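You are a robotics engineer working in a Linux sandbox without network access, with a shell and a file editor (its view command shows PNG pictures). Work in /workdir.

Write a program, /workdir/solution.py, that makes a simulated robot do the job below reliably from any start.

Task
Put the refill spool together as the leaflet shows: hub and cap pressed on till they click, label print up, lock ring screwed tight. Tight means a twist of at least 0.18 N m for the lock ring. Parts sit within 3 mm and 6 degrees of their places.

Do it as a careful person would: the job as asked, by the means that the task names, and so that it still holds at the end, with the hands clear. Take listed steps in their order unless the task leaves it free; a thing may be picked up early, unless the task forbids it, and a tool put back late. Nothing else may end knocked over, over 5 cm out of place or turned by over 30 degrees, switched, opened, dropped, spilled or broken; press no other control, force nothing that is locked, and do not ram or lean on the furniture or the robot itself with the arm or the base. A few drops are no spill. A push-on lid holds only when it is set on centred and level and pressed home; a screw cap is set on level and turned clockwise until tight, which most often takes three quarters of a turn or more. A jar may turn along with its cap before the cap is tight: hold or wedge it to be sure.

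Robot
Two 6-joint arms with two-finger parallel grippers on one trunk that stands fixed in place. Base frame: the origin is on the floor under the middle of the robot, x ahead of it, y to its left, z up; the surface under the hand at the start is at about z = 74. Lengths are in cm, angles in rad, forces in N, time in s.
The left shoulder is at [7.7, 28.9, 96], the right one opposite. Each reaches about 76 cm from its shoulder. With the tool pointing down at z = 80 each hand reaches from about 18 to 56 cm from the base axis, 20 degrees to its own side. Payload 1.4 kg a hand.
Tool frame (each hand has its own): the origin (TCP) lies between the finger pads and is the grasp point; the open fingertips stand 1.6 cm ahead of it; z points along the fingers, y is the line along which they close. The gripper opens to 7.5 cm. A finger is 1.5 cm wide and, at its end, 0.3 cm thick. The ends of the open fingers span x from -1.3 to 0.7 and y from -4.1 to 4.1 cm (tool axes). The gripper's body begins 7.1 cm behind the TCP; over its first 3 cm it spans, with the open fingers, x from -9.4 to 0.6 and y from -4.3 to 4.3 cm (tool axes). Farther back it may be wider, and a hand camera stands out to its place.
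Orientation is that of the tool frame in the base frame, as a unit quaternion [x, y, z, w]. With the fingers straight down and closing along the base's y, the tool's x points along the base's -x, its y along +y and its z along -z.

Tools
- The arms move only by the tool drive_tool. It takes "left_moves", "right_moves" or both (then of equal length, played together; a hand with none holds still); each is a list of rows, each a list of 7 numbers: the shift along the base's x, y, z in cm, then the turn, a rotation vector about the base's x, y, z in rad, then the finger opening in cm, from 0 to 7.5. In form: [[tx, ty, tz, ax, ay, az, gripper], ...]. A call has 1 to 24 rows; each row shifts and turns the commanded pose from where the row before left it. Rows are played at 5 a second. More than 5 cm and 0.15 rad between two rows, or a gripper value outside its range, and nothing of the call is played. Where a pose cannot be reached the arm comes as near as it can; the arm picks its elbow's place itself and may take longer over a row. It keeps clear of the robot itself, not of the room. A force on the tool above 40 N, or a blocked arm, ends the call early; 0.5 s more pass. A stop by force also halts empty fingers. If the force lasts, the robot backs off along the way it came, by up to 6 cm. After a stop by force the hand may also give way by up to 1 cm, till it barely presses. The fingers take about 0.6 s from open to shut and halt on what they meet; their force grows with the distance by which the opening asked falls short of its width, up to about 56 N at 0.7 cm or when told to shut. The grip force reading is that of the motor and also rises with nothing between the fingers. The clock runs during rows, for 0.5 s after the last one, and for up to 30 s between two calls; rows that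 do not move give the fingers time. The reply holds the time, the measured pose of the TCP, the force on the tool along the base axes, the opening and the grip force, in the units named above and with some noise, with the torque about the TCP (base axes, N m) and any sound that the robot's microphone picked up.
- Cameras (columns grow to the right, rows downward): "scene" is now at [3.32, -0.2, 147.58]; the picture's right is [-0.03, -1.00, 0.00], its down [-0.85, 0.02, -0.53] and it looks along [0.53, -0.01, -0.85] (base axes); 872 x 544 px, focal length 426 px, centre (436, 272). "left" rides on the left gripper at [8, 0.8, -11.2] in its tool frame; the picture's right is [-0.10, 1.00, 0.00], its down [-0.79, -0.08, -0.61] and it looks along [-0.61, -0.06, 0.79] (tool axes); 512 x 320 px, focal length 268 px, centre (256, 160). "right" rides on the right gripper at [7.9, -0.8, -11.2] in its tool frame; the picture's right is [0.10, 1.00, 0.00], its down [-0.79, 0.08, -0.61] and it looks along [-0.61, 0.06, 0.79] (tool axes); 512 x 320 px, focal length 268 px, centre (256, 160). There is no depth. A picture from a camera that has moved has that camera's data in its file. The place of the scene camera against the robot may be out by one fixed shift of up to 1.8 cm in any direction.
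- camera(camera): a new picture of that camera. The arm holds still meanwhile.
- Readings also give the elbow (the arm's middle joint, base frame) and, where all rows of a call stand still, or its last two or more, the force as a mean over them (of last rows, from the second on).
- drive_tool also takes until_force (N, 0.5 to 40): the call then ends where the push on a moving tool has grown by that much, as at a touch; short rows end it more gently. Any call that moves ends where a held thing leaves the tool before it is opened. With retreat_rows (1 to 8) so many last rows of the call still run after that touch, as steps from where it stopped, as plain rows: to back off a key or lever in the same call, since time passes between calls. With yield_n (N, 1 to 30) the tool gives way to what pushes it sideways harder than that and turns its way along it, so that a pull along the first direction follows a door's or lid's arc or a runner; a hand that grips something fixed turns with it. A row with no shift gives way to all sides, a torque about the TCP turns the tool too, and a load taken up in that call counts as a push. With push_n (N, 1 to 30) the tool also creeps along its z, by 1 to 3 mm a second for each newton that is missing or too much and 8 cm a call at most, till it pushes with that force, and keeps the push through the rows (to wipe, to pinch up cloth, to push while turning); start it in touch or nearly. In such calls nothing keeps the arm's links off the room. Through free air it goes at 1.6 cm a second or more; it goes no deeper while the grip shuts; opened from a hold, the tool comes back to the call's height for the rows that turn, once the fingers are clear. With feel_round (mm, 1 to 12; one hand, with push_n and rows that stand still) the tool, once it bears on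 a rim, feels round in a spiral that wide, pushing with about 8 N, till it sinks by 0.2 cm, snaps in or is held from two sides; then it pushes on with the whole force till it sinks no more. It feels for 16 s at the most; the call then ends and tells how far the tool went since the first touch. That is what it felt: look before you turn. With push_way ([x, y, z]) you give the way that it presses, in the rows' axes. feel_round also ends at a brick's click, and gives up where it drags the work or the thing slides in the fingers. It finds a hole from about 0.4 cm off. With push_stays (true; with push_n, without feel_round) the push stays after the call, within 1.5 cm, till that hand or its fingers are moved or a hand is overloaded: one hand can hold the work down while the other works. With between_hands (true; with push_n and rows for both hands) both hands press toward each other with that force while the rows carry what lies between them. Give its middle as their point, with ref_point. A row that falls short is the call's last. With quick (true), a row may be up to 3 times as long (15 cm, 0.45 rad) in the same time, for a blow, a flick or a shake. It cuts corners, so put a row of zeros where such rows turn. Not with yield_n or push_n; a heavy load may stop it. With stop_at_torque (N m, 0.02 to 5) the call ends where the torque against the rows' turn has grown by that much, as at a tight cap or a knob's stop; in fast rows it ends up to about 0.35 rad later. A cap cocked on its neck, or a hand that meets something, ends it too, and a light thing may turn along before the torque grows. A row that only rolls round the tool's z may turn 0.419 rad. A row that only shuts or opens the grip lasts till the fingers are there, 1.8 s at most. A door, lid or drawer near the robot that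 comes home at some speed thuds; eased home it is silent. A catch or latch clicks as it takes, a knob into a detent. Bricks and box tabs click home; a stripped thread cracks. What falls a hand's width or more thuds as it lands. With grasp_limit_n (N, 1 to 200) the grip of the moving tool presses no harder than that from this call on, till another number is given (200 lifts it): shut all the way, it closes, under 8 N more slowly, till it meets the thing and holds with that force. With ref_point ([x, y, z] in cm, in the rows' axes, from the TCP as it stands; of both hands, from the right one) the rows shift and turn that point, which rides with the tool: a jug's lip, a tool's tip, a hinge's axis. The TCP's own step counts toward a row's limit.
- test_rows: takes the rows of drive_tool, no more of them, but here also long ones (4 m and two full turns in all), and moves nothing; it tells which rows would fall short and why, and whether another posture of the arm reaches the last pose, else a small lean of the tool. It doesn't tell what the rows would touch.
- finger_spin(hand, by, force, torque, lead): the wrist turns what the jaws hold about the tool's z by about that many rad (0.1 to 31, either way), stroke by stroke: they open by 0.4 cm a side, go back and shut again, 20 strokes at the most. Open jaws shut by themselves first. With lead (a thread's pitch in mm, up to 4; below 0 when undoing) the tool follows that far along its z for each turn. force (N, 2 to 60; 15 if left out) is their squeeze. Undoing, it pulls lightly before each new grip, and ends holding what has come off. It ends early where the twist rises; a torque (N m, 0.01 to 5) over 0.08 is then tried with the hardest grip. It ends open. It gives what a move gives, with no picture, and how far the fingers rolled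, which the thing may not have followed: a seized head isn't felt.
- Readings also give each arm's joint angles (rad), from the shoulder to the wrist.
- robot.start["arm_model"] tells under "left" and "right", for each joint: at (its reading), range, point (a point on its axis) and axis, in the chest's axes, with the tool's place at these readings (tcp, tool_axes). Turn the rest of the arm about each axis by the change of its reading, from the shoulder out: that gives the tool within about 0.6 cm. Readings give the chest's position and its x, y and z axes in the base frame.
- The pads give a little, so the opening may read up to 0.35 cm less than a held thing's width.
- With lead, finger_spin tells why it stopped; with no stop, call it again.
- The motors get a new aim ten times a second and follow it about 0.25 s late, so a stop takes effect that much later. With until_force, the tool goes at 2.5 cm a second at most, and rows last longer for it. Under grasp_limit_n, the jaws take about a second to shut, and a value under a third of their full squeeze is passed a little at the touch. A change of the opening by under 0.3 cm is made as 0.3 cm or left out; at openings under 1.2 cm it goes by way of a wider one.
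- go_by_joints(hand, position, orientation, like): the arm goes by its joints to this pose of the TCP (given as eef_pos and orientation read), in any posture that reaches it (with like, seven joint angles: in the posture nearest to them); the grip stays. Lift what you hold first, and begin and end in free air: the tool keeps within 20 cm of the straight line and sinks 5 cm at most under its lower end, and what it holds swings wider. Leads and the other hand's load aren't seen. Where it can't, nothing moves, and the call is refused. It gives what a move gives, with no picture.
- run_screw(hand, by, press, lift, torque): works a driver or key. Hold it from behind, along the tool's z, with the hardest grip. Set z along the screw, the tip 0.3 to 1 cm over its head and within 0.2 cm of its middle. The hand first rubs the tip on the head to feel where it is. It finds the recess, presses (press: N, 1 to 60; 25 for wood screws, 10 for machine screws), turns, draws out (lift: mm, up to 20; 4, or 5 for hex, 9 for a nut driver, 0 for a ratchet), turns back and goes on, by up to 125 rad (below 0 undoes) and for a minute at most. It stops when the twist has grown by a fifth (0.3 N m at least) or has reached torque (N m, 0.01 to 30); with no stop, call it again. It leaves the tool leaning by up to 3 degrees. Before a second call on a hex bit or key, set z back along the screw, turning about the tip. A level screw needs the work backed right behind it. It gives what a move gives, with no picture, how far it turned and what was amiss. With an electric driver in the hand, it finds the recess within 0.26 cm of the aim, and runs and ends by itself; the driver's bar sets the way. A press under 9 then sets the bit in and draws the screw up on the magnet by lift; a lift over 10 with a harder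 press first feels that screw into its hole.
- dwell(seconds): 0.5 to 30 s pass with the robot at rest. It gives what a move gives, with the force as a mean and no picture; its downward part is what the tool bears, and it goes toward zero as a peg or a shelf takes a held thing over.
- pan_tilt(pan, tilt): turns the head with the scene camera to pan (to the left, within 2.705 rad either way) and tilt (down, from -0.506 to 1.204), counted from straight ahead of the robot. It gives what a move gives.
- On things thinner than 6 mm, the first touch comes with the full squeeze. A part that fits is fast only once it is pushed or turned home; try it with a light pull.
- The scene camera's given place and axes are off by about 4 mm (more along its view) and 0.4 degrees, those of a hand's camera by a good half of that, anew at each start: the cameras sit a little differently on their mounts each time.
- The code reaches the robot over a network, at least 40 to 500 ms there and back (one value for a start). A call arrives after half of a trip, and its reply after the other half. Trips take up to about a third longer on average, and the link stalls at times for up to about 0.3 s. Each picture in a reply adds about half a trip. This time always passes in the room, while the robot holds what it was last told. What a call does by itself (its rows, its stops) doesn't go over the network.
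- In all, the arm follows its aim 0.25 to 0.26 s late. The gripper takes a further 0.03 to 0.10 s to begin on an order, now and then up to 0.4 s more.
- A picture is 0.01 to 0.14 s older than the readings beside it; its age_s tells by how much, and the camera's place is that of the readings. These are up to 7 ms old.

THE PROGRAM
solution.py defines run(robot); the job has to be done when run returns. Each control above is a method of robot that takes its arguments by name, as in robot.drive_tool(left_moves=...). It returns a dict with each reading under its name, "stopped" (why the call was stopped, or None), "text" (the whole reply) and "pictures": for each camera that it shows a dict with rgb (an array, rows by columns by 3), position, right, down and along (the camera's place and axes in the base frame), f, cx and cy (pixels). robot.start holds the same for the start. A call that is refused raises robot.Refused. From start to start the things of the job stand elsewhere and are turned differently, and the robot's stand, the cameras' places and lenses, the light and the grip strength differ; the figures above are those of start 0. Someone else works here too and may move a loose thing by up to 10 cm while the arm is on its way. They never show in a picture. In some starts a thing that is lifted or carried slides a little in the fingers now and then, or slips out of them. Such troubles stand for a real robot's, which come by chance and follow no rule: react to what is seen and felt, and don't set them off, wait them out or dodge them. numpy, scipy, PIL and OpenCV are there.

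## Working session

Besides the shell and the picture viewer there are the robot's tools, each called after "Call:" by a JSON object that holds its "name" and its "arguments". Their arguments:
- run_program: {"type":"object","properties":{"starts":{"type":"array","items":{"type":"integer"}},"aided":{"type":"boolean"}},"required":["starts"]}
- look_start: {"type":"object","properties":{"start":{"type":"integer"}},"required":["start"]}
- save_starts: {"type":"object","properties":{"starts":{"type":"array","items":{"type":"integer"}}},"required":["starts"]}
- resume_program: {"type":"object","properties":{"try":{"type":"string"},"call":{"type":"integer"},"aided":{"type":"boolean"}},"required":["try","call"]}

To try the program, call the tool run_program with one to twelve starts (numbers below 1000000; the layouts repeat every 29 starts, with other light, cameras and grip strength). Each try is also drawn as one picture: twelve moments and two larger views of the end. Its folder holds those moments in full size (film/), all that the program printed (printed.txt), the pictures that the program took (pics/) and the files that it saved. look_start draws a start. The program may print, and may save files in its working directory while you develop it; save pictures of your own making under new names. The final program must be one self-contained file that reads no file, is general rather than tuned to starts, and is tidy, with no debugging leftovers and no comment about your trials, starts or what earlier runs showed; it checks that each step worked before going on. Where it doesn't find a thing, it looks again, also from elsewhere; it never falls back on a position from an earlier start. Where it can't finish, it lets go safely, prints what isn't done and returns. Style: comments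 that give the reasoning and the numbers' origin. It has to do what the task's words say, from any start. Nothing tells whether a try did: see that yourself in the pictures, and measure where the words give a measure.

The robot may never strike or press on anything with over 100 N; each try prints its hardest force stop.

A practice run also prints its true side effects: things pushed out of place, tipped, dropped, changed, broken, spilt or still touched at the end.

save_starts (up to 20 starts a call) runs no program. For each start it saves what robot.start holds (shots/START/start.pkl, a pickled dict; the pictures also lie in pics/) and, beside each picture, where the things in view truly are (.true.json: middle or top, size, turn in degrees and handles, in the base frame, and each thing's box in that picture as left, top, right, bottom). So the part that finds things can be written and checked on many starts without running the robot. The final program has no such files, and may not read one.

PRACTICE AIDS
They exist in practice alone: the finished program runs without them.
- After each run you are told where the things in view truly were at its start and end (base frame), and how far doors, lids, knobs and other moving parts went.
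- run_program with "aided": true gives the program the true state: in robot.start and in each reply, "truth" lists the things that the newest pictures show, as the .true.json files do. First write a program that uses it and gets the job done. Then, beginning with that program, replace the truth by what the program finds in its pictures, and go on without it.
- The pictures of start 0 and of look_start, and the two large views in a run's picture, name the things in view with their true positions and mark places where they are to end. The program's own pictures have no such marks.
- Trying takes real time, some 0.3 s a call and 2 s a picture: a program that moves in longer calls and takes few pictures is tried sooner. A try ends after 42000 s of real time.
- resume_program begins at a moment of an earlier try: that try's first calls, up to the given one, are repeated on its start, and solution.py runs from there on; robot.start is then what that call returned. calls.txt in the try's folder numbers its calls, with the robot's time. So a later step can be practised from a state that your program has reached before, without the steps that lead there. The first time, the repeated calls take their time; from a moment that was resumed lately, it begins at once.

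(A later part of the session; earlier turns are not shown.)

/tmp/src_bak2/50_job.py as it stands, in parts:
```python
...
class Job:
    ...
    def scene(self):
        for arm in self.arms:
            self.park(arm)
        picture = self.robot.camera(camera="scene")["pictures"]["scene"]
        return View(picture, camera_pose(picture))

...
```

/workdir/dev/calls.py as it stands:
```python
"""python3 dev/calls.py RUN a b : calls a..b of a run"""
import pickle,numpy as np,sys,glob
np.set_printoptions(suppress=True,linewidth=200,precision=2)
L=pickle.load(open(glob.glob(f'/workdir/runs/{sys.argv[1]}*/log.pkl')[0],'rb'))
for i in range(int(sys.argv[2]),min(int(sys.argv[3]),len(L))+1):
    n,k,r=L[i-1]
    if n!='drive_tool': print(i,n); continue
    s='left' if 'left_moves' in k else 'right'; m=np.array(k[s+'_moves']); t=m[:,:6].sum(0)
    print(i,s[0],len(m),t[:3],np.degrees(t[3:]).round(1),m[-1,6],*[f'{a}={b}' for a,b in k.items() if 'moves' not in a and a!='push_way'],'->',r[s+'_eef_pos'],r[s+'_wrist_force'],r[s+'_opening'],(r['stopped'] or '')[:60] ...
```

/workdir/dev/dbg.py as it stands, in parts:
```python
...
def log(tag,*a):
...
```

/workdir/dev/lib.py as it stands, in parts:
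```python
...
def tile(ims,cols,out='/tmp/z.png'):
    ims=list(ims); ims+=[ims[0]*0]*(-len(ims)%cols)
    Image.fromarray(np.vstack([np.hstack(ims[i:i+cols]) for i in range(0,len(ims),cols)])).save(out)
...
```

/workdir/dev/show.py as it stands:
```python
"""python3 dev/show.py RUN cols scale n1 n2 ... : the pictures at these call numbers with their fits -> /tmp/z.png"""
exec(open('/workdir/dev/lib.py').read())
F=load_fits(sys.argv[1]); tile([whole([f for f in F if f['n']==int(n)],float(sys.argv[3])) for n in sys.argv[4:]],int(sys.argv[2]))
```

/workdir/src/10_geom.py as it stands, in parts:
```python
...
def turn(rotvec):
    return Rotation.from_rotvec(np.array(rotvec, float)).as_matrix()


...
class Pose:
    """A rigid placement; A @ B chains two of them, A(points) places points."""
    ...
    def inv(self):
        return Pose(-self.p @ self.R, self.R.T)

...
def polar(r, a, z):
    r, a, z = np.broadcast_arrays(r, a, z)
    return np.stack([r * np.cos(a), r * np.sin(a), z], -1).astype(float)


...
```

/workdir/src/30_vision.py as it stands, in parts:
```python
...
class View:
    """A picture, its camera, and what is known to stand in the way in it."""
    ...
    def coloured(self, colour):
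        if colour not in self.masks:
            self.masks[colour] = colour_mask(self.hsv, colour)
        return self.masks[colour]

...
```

```bash
cd /workdir; python3 dev/calls.py 038_start39 429 440; python3 dev/show.py 038_start39 2 1.2 425 429; awk '/STEP upper/{f=1} f' runs/038_start50/debug.txt | grep -v -E 'neck|spot (lower|refill)' | cut -c1-170 | sed -n 7,32p
```

```text
429 camera
430 r 2 [-0.28 -0.09 -0.47] [-0.1  1.  -0.2] 6.8 -> [38.86, -9.04, 79.51] [0.1, -0.3, 0.9] 6.76  
431 r 1 [-0.11 -0.01 -0.28] [ 0.1  0.4 -0.1] 6.8 -> [38.71, -8.97, 79.36] [-1.3, -0.5, 0.9] 6.76  
432 r 2 [-0.   -0.07 -0.64] [-0.1  0.3 -0.2] 6.8 -> [38.55, -9.25, 78.79] [-1.3, -1.7, 1.3] 6.76  
433 r 2 [ 0.22  0.23 -0.54] [ 0.5 -0.4  0.1] 6.8 -> [38.49, -9.22, 78.34] [-0.7, -1.3, 1.9] 6.76  
434 r 2 [ 0.13  0.09 -0.63] [ 0.2 -0.1 -0. ] 6.8 -> [38.49, -9.22, 78.19] [-3.2, -2.5, 4.8] 6.76  
435 r 1 [ 0.16  0.12 -0.47] [ 0.3 -0.2 -0. ] 6.8 -> [38.53, -9.22, 78.17] [-1.7, -1.3, 6.7] 6.76  
436 r 3 [0. 0. 0.] [0. 0. 0.] 6.8 -> [38.54, -9.21, 78.17] [-1.0, -1.0, 6.5] 6.76  
437 r 3 [0.   0.   0.93] [0. 0. 0.] 6.8 -> [38.52, -9.2, 78.22] [-1.0, -1.6, 3.7] 6.76  
438 r 3 [0.   0.   0.53] [0. 0. 0.] 6.8 -> [38.53, -9.22, 78.27] [-0.3, -0.5, 2.4] 6.76  
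439 r 2 [0. 0. 0.] [0. 0. 0.] 7.5 -> [38.6, -9.26, 78.3] [0.1, -1.3, 2.2] 7.46  
440 r 7 [ 0.47  0.41 11.7 ] [ 1.  -1.2 -0. ] 7.5 -> [39.22, -8.7, 88.77] [-1.0, -1.7, -0.9] 7.46  
266 r load upper  true [ 54.4 -14.7  78.5] t1 s0.84 [ 54.91 -13.48  78.63] lean[0.04 1.06] [-0.02 -0.06  0.16]
271 r DROP upper  true [45.3 -6.4 74.2] t6 0.43
271 r SETBACK test drop
278 r survey upper  true [45.3 -6.4 74.2] t6 s0.88 [49.03 50.39 80.59] lean[ 0.27 45.53]
281 l spot upper  true [45.3 -6.4 74.2] t6 s0.86 [49.66 51.71 80.7 ] lean[ 0.41 50.16]
284 l spot upper  true [45.3 -6.4 74.2] t6 s0.92 [49.18 51.54 81.05] lean[ 0.42 50.3 ]
289 l spot upper  true [45.3 -6.4 74.2] t6 s0.91 [48.68 52.34 81.18] lean[ 0.24 52.63]
292 l spot upper  true [45.3 -6.4 74.2] t6 s0.90 [50.02 51.64 81.41] lean[ 0.39 50.97]
296 l spot upper  true [45.3 -6.4 74.2] t6 s0.91 [50.05 51.94 81.89] lean[ 0.2 52.5]
303 l grasp [ 1.47 -0.07 -1.  ]
320 l state [ 0.03  0.03 -1.25] p[50.05 52.04 81.54] F[ 0.5 -0.1  0.1] Tz 0.0 op 6.08 gf 0.0 
322 l shut p[49.95 52.03 81.05] F[0.1 0.2 0.7] Tz -0.02 op 0.0 gf 0.1 
322 l SETBACK the fingers missed the upper flange
329 l survey upper  true [45.3 -6.4 74.2] t6 s0.97 [49.37 50.37 80.63] lean[ 0.27 45.53]
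332 l spot upper  true [45.3 -6.4 74.2] t6 s0.85 [49.98 51.53 80.93] lean[ 0.39 49.86]
335 l spot upper  true [45.3 -6.4 74.2] t6 s0.90 [48.84 51.47 81.2 ] lean[ 0.41 50.17]
339 l spot upper  true [45.3 -6.4 74.2] t6 s0.90 [48.66 52.26 81.39] lean[ 0.26 52.91]
342 l spot upper  true [45.3 -6.4 74.2] t6 s0.90 [50.08 51.54 81.67] lean[ 0.37 51.24]
346 l spot upper  true [45.3 -6.4 74.2] t6 s0.90 [50.19 51.95 81.92] lean[ 0.23 52.54]
353 l grasp [ 1.47 -0.07 -1.  ]
370 l state [ 0.02  0.06 -1.4 ] p[50.18 52.07 81.42] F[-4.3 -2.9 -0.6] Tz -0.02 op 6.08 gf 0.1 
372 l shut p[50.21 52.05 81.4 ] F[-1.8 -1.   0. ] Tz -0.02 op 0.0 gf 40.5 
372 l SETBACK the fingers missed the upper flange
379 l survey upper  true [45.3 -6.4 74.2] t6 s0.96 [49.39 50.38 80.62] lean[ 0.3  45.51]
382 l spot upper  true [45.3 -6.4 74.2] t6 s0.61 [60.26 53.81 78.46] lean[39.11 -7.52]
385 l spot upper  true [45.3 -6.4 74.2] t6 s0.81 [60.68 42.33 78.37] lean[42.27 -3.48]
```

View /tmp/z.png

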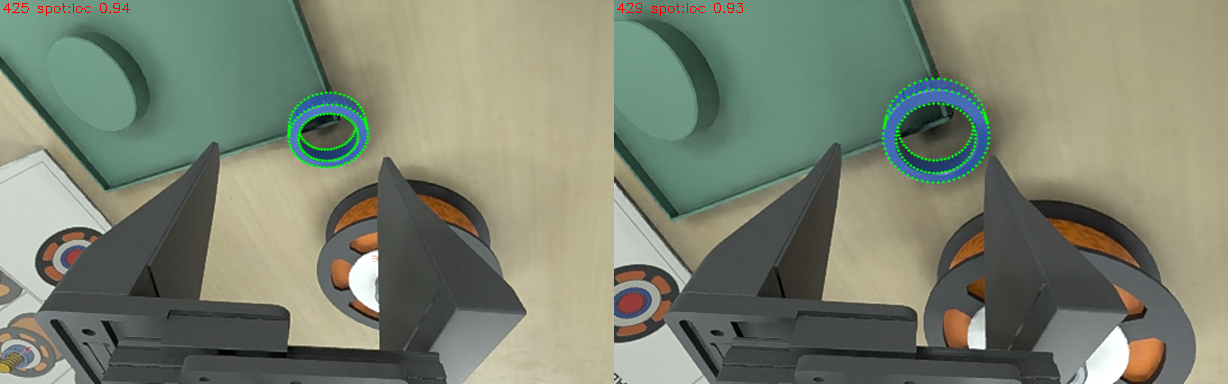

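```bash
cd /workdir; python3 - <<'E'
import pickle
L=pickle.load(open('/workdir/runs/038_start39/log.pkl','rb'))
for i in (431,432,433,434,435,440):
    n,k,r=L[i-1]
    print(i,r['right_eef_pos'],r['right_orientation'],[(t['name'][:5],t['centre'],t['tilt']) for t in r.get('truth') or [] if t['name'] in('label ring','upper flange','lock ring','refill hub','lower flange')])
E
grep -n "zeros" runs/038_start39/debug.txt; ls runs/038_start50/pics | wc -l; python3 dev/show.py 038_start50 2 1.2 281 292
```

```text
431 [38.71, -8.97, 79.36] [-0.499, 0.854, -0.141, 0.022] [('lower', [36.8, 2.2, 74.6], 0), ('upper', [36.8, 2.2, 78.4], 0), ('label', [36.8, 2.2, 78.7], 0), ('refil', [36.8, 2.2, 77.2], 0), ('lock ', [39.2, -10.5, 75.5], 162)]
432 [38.55, -9.25, 78.79] [-0.498, 0.856, -0.142, 0.017] [('lower', [36.8, 2.2, 74.6], 0), ('upper', [36.8, 2.2, 78.4], 0), ('label', [36.8, 2.2, 78.7], 0), ('refil', [36.8, 2.2, 77.2], 0), ('lock ', [39.2, -10.5, 75.5], 162)]
433 [38.49, -9.22, 78.34] [-0.499, 0.855, -0.142, 0.014] [('lower', [36.8, 2.2, 74.6], 0), ('upper', [36.8, 2.2, 78.7], 5), ('label', [36.8, 2.1, 79.0], 5), ('refil', [36.8, 2.2, 77.2], 0), ('lock ', [39.2, -10.5, 75.5], 162)]
434 [38.49, -9.22, 78.19] [-0.499, 0.855, -0.143, 0.012] [('lower', [36.8, 2.2, 74.6], 0), ('upper', [36.8, 2.2, 79.2], 10), ('label', [36.8, 2.2, 79.5], 10), ('refil', [36.8, 2.2, 77.2], 0), ('lock ', [39.2, -10.5, 75.5], 162)]
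435 [38.53, -9.22, 78.17] [-0.499, 0.854, -0.143, 0.013] [('lower', [36.8, 2.2, 74.6], 0), ('upper', [36.8, 2.2, 79.2], 10), ('label', [36.8, 2.2, 79.5], 10), ('refil', [36.8, 2.2, 77.2], 0), ('lock ', [39.2, -10.5, 75.5], 162)]
440 [39.22, -8.7, 88.77] [-0.496, 0.856, -0.141, 0.023] [('lower', [36.8, 2.3, 74.6], 0), ('upper', [36.8, 2.4, 78.4], 0), ('label', [36.6, 0.2, 79.8], 15), ('refil', [36.8, 2.3, 77.2], 0), ('lock ', [39.2, -10.5, 75.5], 162)]
12: 13 r zeros [-2.03  1.87  0.13] [-2.1  -1.13 -0.85]
15: 23 l zeros [2.12 4.16 0.76] [-2.43  0.73 -0.7 ]
154
```

View /tmp/z.png

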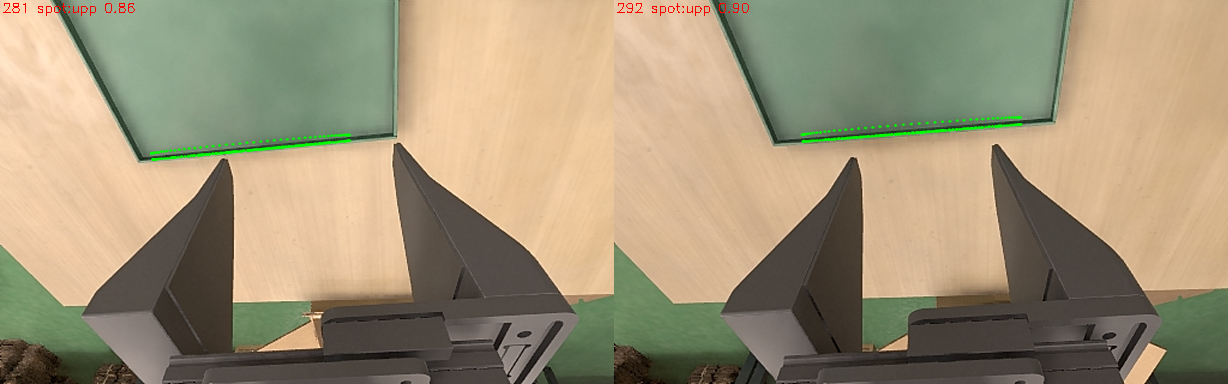

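```bash
cd /workdir; cat > /tmp/t.py <<'E'
exec(open('/workdir/dev/lib.py').read())
np.set_printoptions(precision=2)
R=turn(np.radians([-2.03,1.87,.13]))@Rotation.from_quat([-0.499, 0.855, -0.142, 0.014]).as_matrix()
T=Pose([38.6,-10.0,77.75],R)
rim=polar(7,np.radians(np.arange(240,320,6)),78.6)+[36.8,2.2,0]
print(T.inv(rim))
print(T.inv(np.array([[39.2,-10.5,75.5]])))
E
python3 /tmp/t.py; awk '/STEP hub/{f=1} f' runs/038_start53/debug.txt | cut -c1-170 | sed -n 7,40p
```

```text
[[-2.47  7.11 -3.14]
 [-2.51  6.4  -2.96]
 [-2.63  5.69 -2.8 ]
 [-2.81  5.   -2.66]
 [-3.08  4.33 -2.53]
 [-3.4   3.68 -2.42]
 [-3.8   3.07 -2.33]
 [-4.26  2.5  -2.26]
 [-4.77  1.98 -2.22]
 [-5.33  1.51 -2.19]
 [-5.94  1.1  -2.19]
 [-6.58  0.75 -2.21]
 [-7.26  0.47 -2.26]
 [-7.96  0.26 -2.33]]
[[-0.24 -0.19  2.36]]
 86 l load hub true [43.3 24.9 76.4] t1 s0.79 [42.95 26.16 76.44] lean[-1.65 -0.26] [ 0.08  0.05 -0.19]
 91 l DROP hub true [37.5 16.3 73.9] t6 0.52
 91 l SETBACK test drop
 98 l spot lower  true [31.1 10.6 74. ] t0 s0.88 [30.81 11.41 73.47] lean[ 0.03 -0.1 ]
 98 l survey hub true [37.5 16.3 73.9] t6 s0.64 [36.95 17.09 74.21] lean[0.48 0.84]
101 l spot hub true [37.5 16.3 73.9] t6 s0.81 [37.42 17.42 74.02] lean[1.41 2.75]
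104 l spot hub true [37.5 16.3 73.9] t6 s0.78 [37.15 17.26 74.13] lean[3.94 3.19]
108 l grasp [ 0.57  0.   -1.  ]
115 l state [ 0.19 -0.05 -0.  ] p[37.46 17.32 77.57] F[-1.   0.8  0.1] Tz 0.03 op 7.5 gf 0.0 
117 l shut p[37.56 17.27 77.47] F[-1.9  0.5  0.4] Tz -0.02 op 4.92 gf 49.8 
119 l load hub true [37.5 16.2 76.1] t6 s0.87 [37.04 17.19 76.46] lean[3.21 2.39] [ 0.13 -0.1  -0.1 ]
121 l SETBACK the left arm was stopped: stopped in row 1 (left hand): the held thing left the tool; the commanded pose is now the measured one
129 l spot lower  true [31.1 10.6 74. ] t0 s0.91 [30.86 11.39 73.29] lean[-0.24 -0.21]
129 l survey hub true [25.8 32.7 73.6] t91 s0.69 [71.84 -9.21 75.09] lean[-32.8    1.54]
132 r spot hub true [25.8 32.7 73.6] t91 s0.68 [72.38 -7.71 77.05] lean[57.28 -0.56]
136 r spot hub true [25.8 32.7 73.6] t91 s0.63 [71.29 -8.71 77.15] lean[54.11 17.  ]
139 r spot hub true [25.8 32.7 73.6] t91 s0.68 [72.09 -8.85 77.24] lean[55.74 13.2 ]
142 r spot hub true [25.8 32.7 73.6] t91 s0.61 [71.4  -6.54 77.2 ] lean[52.29 21.45]
145 r spot hub true [25.8 32.7 73.6] t91 s0.68 [72.42 -9.28 77.53] lean[54.22 16.07]
145 r SETBACK the hub cannot be taken where it lies
151 r spot lower  true [31.1 10.6 74. ] t0 s0.91 [30.87 11.4  73.27] lean[-0.27 -0.24]
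151 r survey hub true [25.8 32.7 73.6] t91 s0.66 [71.84 -9.22 75.1 ] lean[-32.89   1.68]
154 r spot hub true [25.8 32.7 73.6] t91 s0.68 [72.35 -7.78 77.06] lean[57.28 -0.77]
159 r spot hub true [25.8 32.7 73.6] t91 s0.71 [71.71 -8.38 76.22] lean[51.92 19.2 ]
162 r spot hub true [25.8 32.7 73.6] t91 s0.84 [73.36 -7.7  76.61] lean[46.78 -2.5 ]
162 r SETBACK the place is out of reach
168 r spot lower  true [31.1 10.6 74. ] t0 s0.91 [30.87 11.4  73.26] lean[-0.28 -0.22]
168 r survey hub true [25.8 32.7 73.6] t91 s0.68 [71.84 -9.22 75.08] lean[-32.85   1.67]
171 r spot hub true [25.8 32.7 73.6] t91 s0.64 [72.   -8.32 76.89] lean[ 53.83 -17.78]
176 r spot hub true [25.8 32.7 73.6] t91 s0.74 [72.8  -7.78 75.61] lean[-30.19 -22.43]
179 r spot hub true [25.8 32.7 73.6] t91 s0.72 [70.1  -8.94 77.67] lean[-24.83 -22.22]
183 r spot hub true [25.8 32.7 73.6] t91 s0.73 [ 71.35 -14.51  77.09] lean[20.18 -1.18]
188 r spot hub true [25.8 32.7 73.6] t91 s0.78 [69.5  -8.13 78.51] lean[50.54 26.28]
192 r spot hub true [25.8 32.7 73.6] t91 s0.60 [72.   -9.14 77.73] lean[52.78 18.84]
```

```bash
cd /workdir; python3 dev/show.py 038_start53 2 1.0 132 162; ls runs/038_start53/pics | grep scene | head; python3 - <<'E'
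from PIL import Image
import glob
f=sorted(glob.glob('/workdir/runs/038_start53/pics/*scene.png'))[3]
a=Image.open(f).convert('RGB'); b=Image.open('/tmp/z.png')
c=Image.new('RGB',(1024,544+320)); c.paste(a,(0,0)); c.paste(b,(0,544)); c.save('/tmp/z.png'); print(f)
E
```

```text
000_scene.json
000_scene.png
006_scene.json
006_scene.png
121_scene.json
121_scene.png
157_scene.json
157_scene.png
183_scene.json
183_scene.png
/workdir/runs/038_start53/pics/157_scene.png
```

View /tmp/z.png

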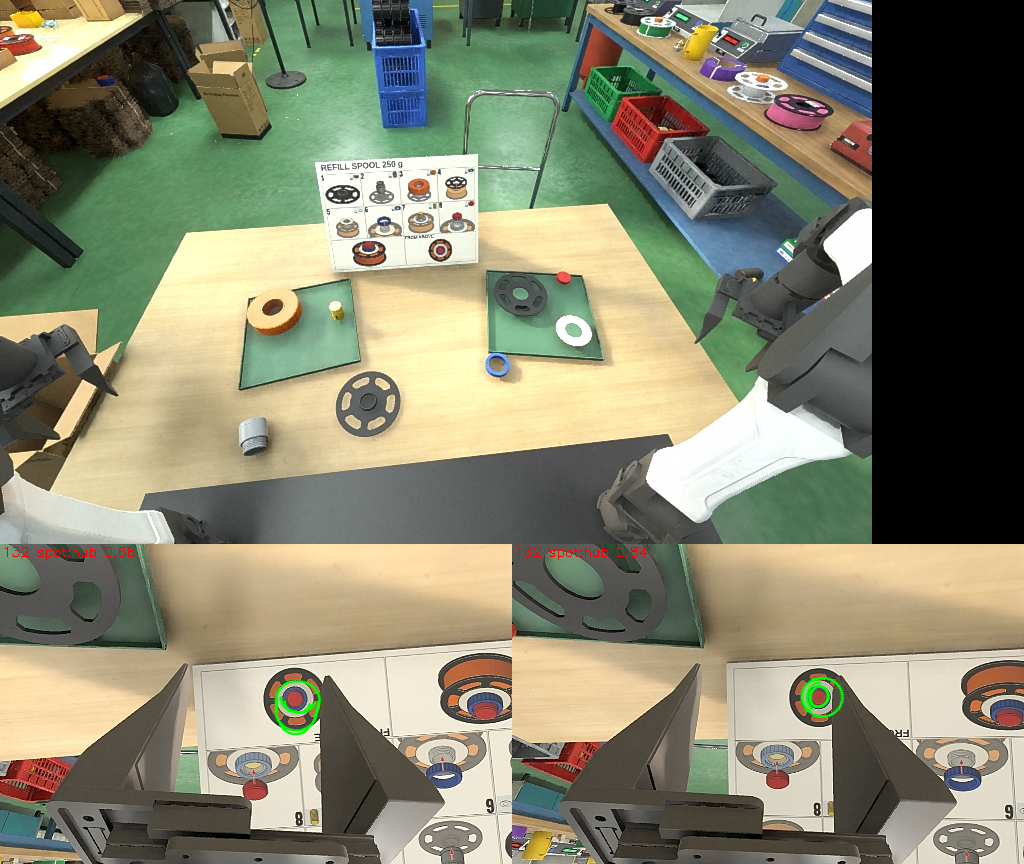

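```bash
cd /workdir; cat > /tmp/t.py <<'E'
exec(open('/workdir/dev/lib.py').read())
ims=[]
fs=[sorted(glob.glob(d+'/pics/*scene.png'))[-1] for d in sorted(glob.glob('runs/03[478]_start*'))]
print(len(fs))
for f in fs[:30]:
    rgb=np.array(Image.open(f).convert('RGB'))
    v=View(dict(rgb=rgb,f=426,cx=436,cy=272),Pose())
    other=1-np.maximum(v.coloured('wood'),v.coloured('green'))
    other=cv2.morphologyEx(other,cv2.MORPH_CLOSE,np.ones((5,5)))
    big=cv2.morphologyEx(other,cv2.MORPH_OPEN,np.ones((61,101)))
    im=rgb.copy(); im[big>0]=im[big>0]*[1,.3,1]
    ims.append(cv2.resize(im[100:,130:750],None,fx=.42,fy=.42,interpolation=cv2.INTER_AREA))
tile(ims,6)
E
python3 /tmp/t.py
```

```text
33
```

View /tmp/z.png

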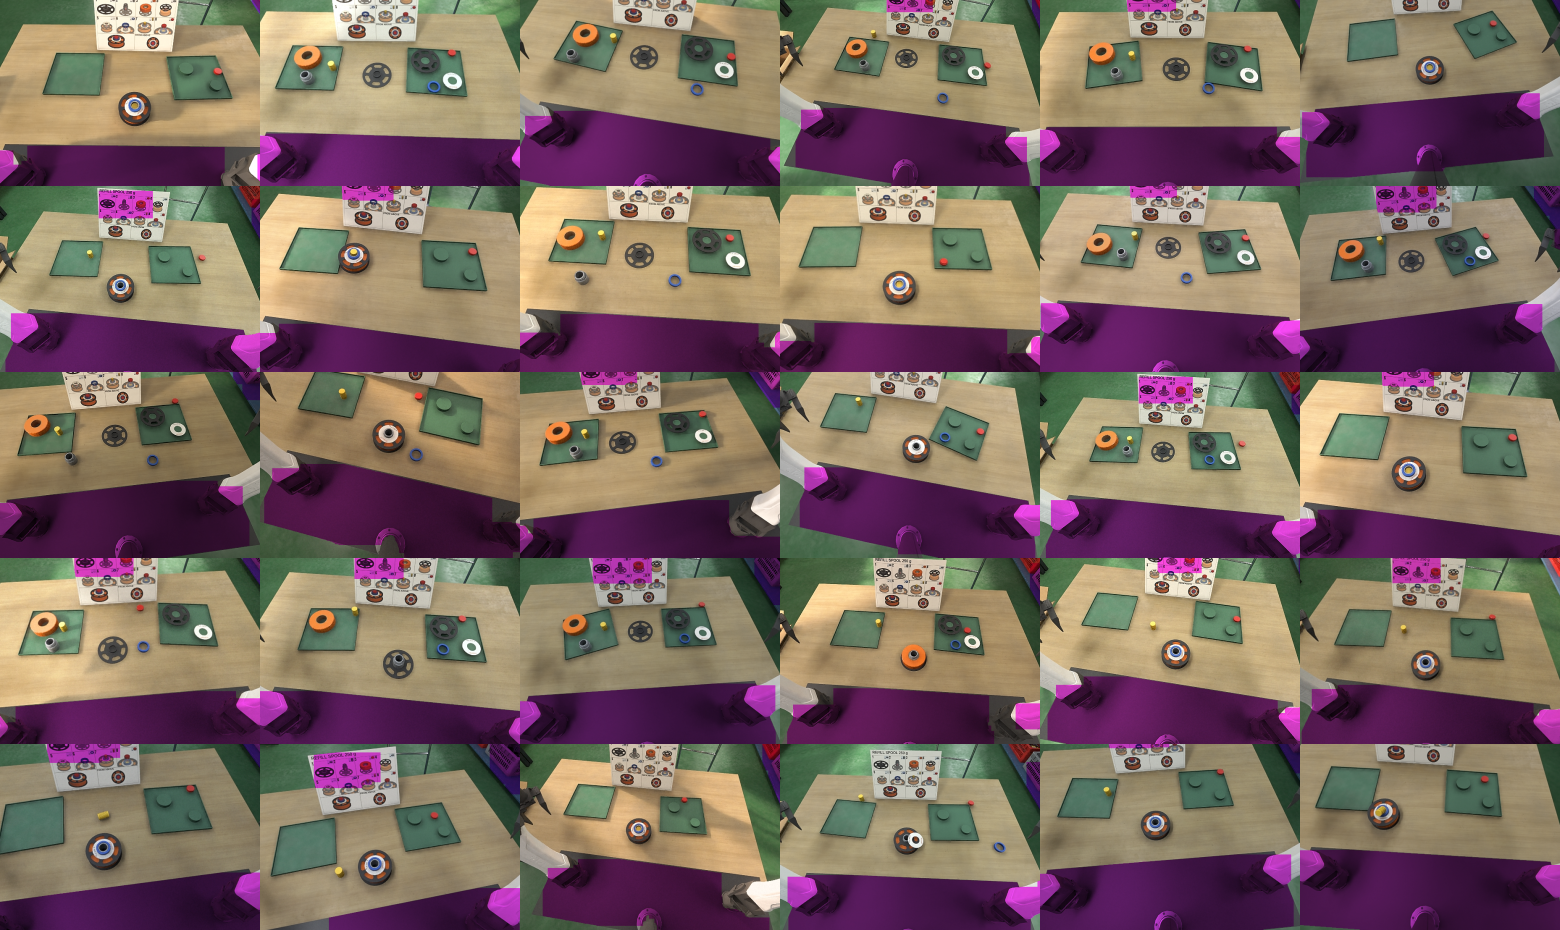

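```bash
cd /workdir; cat > /tmp/t.py <<'E'
exec(open('/workdir/dev/lib.py').read())
ims=[]
fs=[sorted(glob.glob(d+'/pics/*scene.png'))[-1] for d in sorted(glob.glob('runs/03[478]_start*'))]
fs+=[glob.glob(f'shots/{k}/pics/*scene.png')[0] for k in range(0,29,2)]
for f in fs[:48]:
    rgb=np.array(Image.open(f).convert('RGB'))
    v=View(dict(rgb=rgb,f=426,cx=436,cy=272),Pose())
    _,sat,val=np.moveaxis(v.hsv,-1,0)
    wood=v.coloured('wood')>0
    pale=((sat<.55*np.median(sat[wood]))&(val>.7*np.median(val[wood]))).astype(np.uint8)
    pale=cv2.morphologyEx(pale,cv2.MORPH_OPEN,np.ones((3,3)))
    im=rgb.copy()
    cs,_=cv2.findContours(pale,cv2.RETR_EXTERNAL,cv2.CHAIN_APPROX_SIMPLE)
    pale=cv2.morphologyEx(pale,cv2.MORPH_CLOSE,np.ones((9,9)))
    cs,_=cv2.findContours(pale,cv2.RETR_EXTERNAL,cv2.CHAIN_APPROX_SIMPLE)
    big=pale*0
    cv2.drawContours(big,cs,-1,1,-1)
    big=cv2.morphologyEx(big,cv2.MORPH_OPEN,np.ones((61,61)))
    im[big>0]=im[big>0]*[1,.3,1]
    ims.append(cv2.resize(im[60:480,130:750],None,fx=.33,fy=.33,interpolation=cv2.INTER_AREA))
tile(ims,8)
E
python3 /tmp/t.py
```

```text
(no output)
```

View /tmp/z.png

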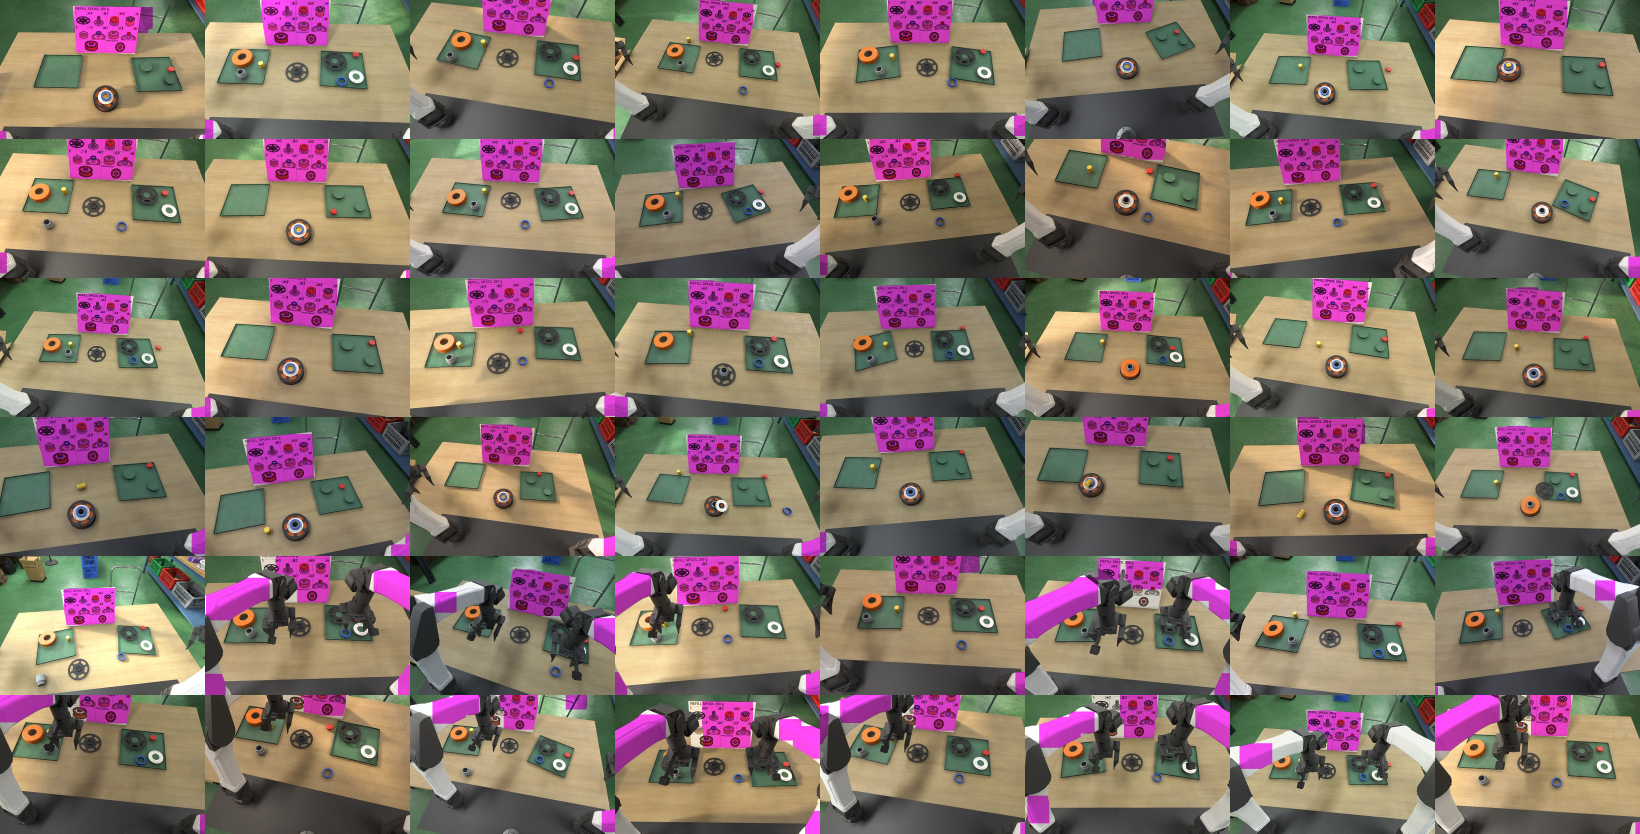

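```bash
cd /workdir; for d in runs/03[0478]_start*; do l=$(grep -m1 -E '^ *[0-9]+ [lr] ring ' $d/debug.txt | sed -E 's/.* t([0-9]+) s([0-9.]+) .*\] \[(.*)\]$/t\1 s\2 \3/' | awk '{print $1,$2,$NF}'); echo -n "$l | "; done; echo; grep -E 'ring lock|inspect lock' runs/038_start42/debug.txt | head -5 | cut -c1-150; grep -B1 -A3 'aim lock' runs/038_start42/debug.txt | cut -c1-150
```

```text
t0 s0.93 0.84 | t0 s0.94 0.84 | t0 s0.93 0.86 | t0 s0.94 0.87 | t0 s0.91 0.8 | t0 s0.92 0.83 | t0 s0.92 0.83 | t0 s0.88 0.84 | t0 s0.93 0.86 | t0 s0.93 0.86 | t0 s0.93 0.83 | t0 s0.95 0.68 | t0 s0.89 0.81 | t0 s0.93 0.81 | t0 s0.94 0.83 | t0 s0.92 0.83 | t0 s0.92 0.82 | t0 s0.94 0.83 | t0 s0.93 0.8 | t0 s0.92 0.83 | t0 s0.93 0.8 | t0 s0.94 0.85 | t0 s0.93 0.82 | t0 s0.90 0.85 | t0 s0.92 0.81 | t0 s0.93 0.82 | t0 s0.92 0.84 | t0 s0.94 0.82 | t0 s0.91 0.79 | t0 s0.92 0.86 | t0 s0.92 0.82 |  | t0 s0.94 0.82 | t0 s0.91 0.81 | t0 s0.90 0.82 | t0 s0.91 0.83 | t0 s0.90 0.84 | t180 s0.93 -0.24 | t180 s0.95 -0.04 | t0 s0.91 0.84 | t0 s0.92 0.82 |  |  | 
479 r inspect lock r true [34.9  1.6 78.8] t180 s0.88 [33.19  1.5  79.12] lean[ 0.71 -2.28] [-0.04  0.02 -0.39]
486 l ring lock r true [34.9  1.6 78.8] t180 s0.95 [33.56  2.46 79.04] lean[0.48 1.15] [ 0.03  0.07 -0.04]
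517 l ring lock r true [35.   2.7 78.8] t180 s0.92 [33.86  3.59 79.24] lean[ 1.5  -0.26] [ 0.08  0.1  -0.1 ]
542 l ring lock r true [35.   2.8 78.8] t180 s0.91 [33.78  3.65 79.31] lean[ 1.47 -0.52] [-0.02  0.08 -0.06]
561 l ring lock r true [35.1  2.9 78.8] t180 s0.93 [33.85  3.73 79.28] lean[1.57 0.43] [ 0.07  0.07 -0.07]
468 r neck hub true [34.9  1.6 74.4] t0 s0.69 [32.97  1.56 74.19] lean[-0. -0.]
468 r aim lock r believed [0.06 0.04 1.87] true [ 0.  -0.1  2. ] err 0.15 lean [-0.44  0.23] t180
471 r state -0.01 p[33.06  1.69 81.5 ] F[-2.7 -2.8 -0.1] Tz 0.02 op 5.4 gf 10.5 
472 r state p[33.19  1.77 80.57] F[0.5 1.4 6.2] Tz 0.01 op 5.4 gf 10.6 
479 r spot upper  true [34.9  1.5 78.2] t0 s0.90 [33.28  1.46 78.01] lean[0.08 0.25]
```

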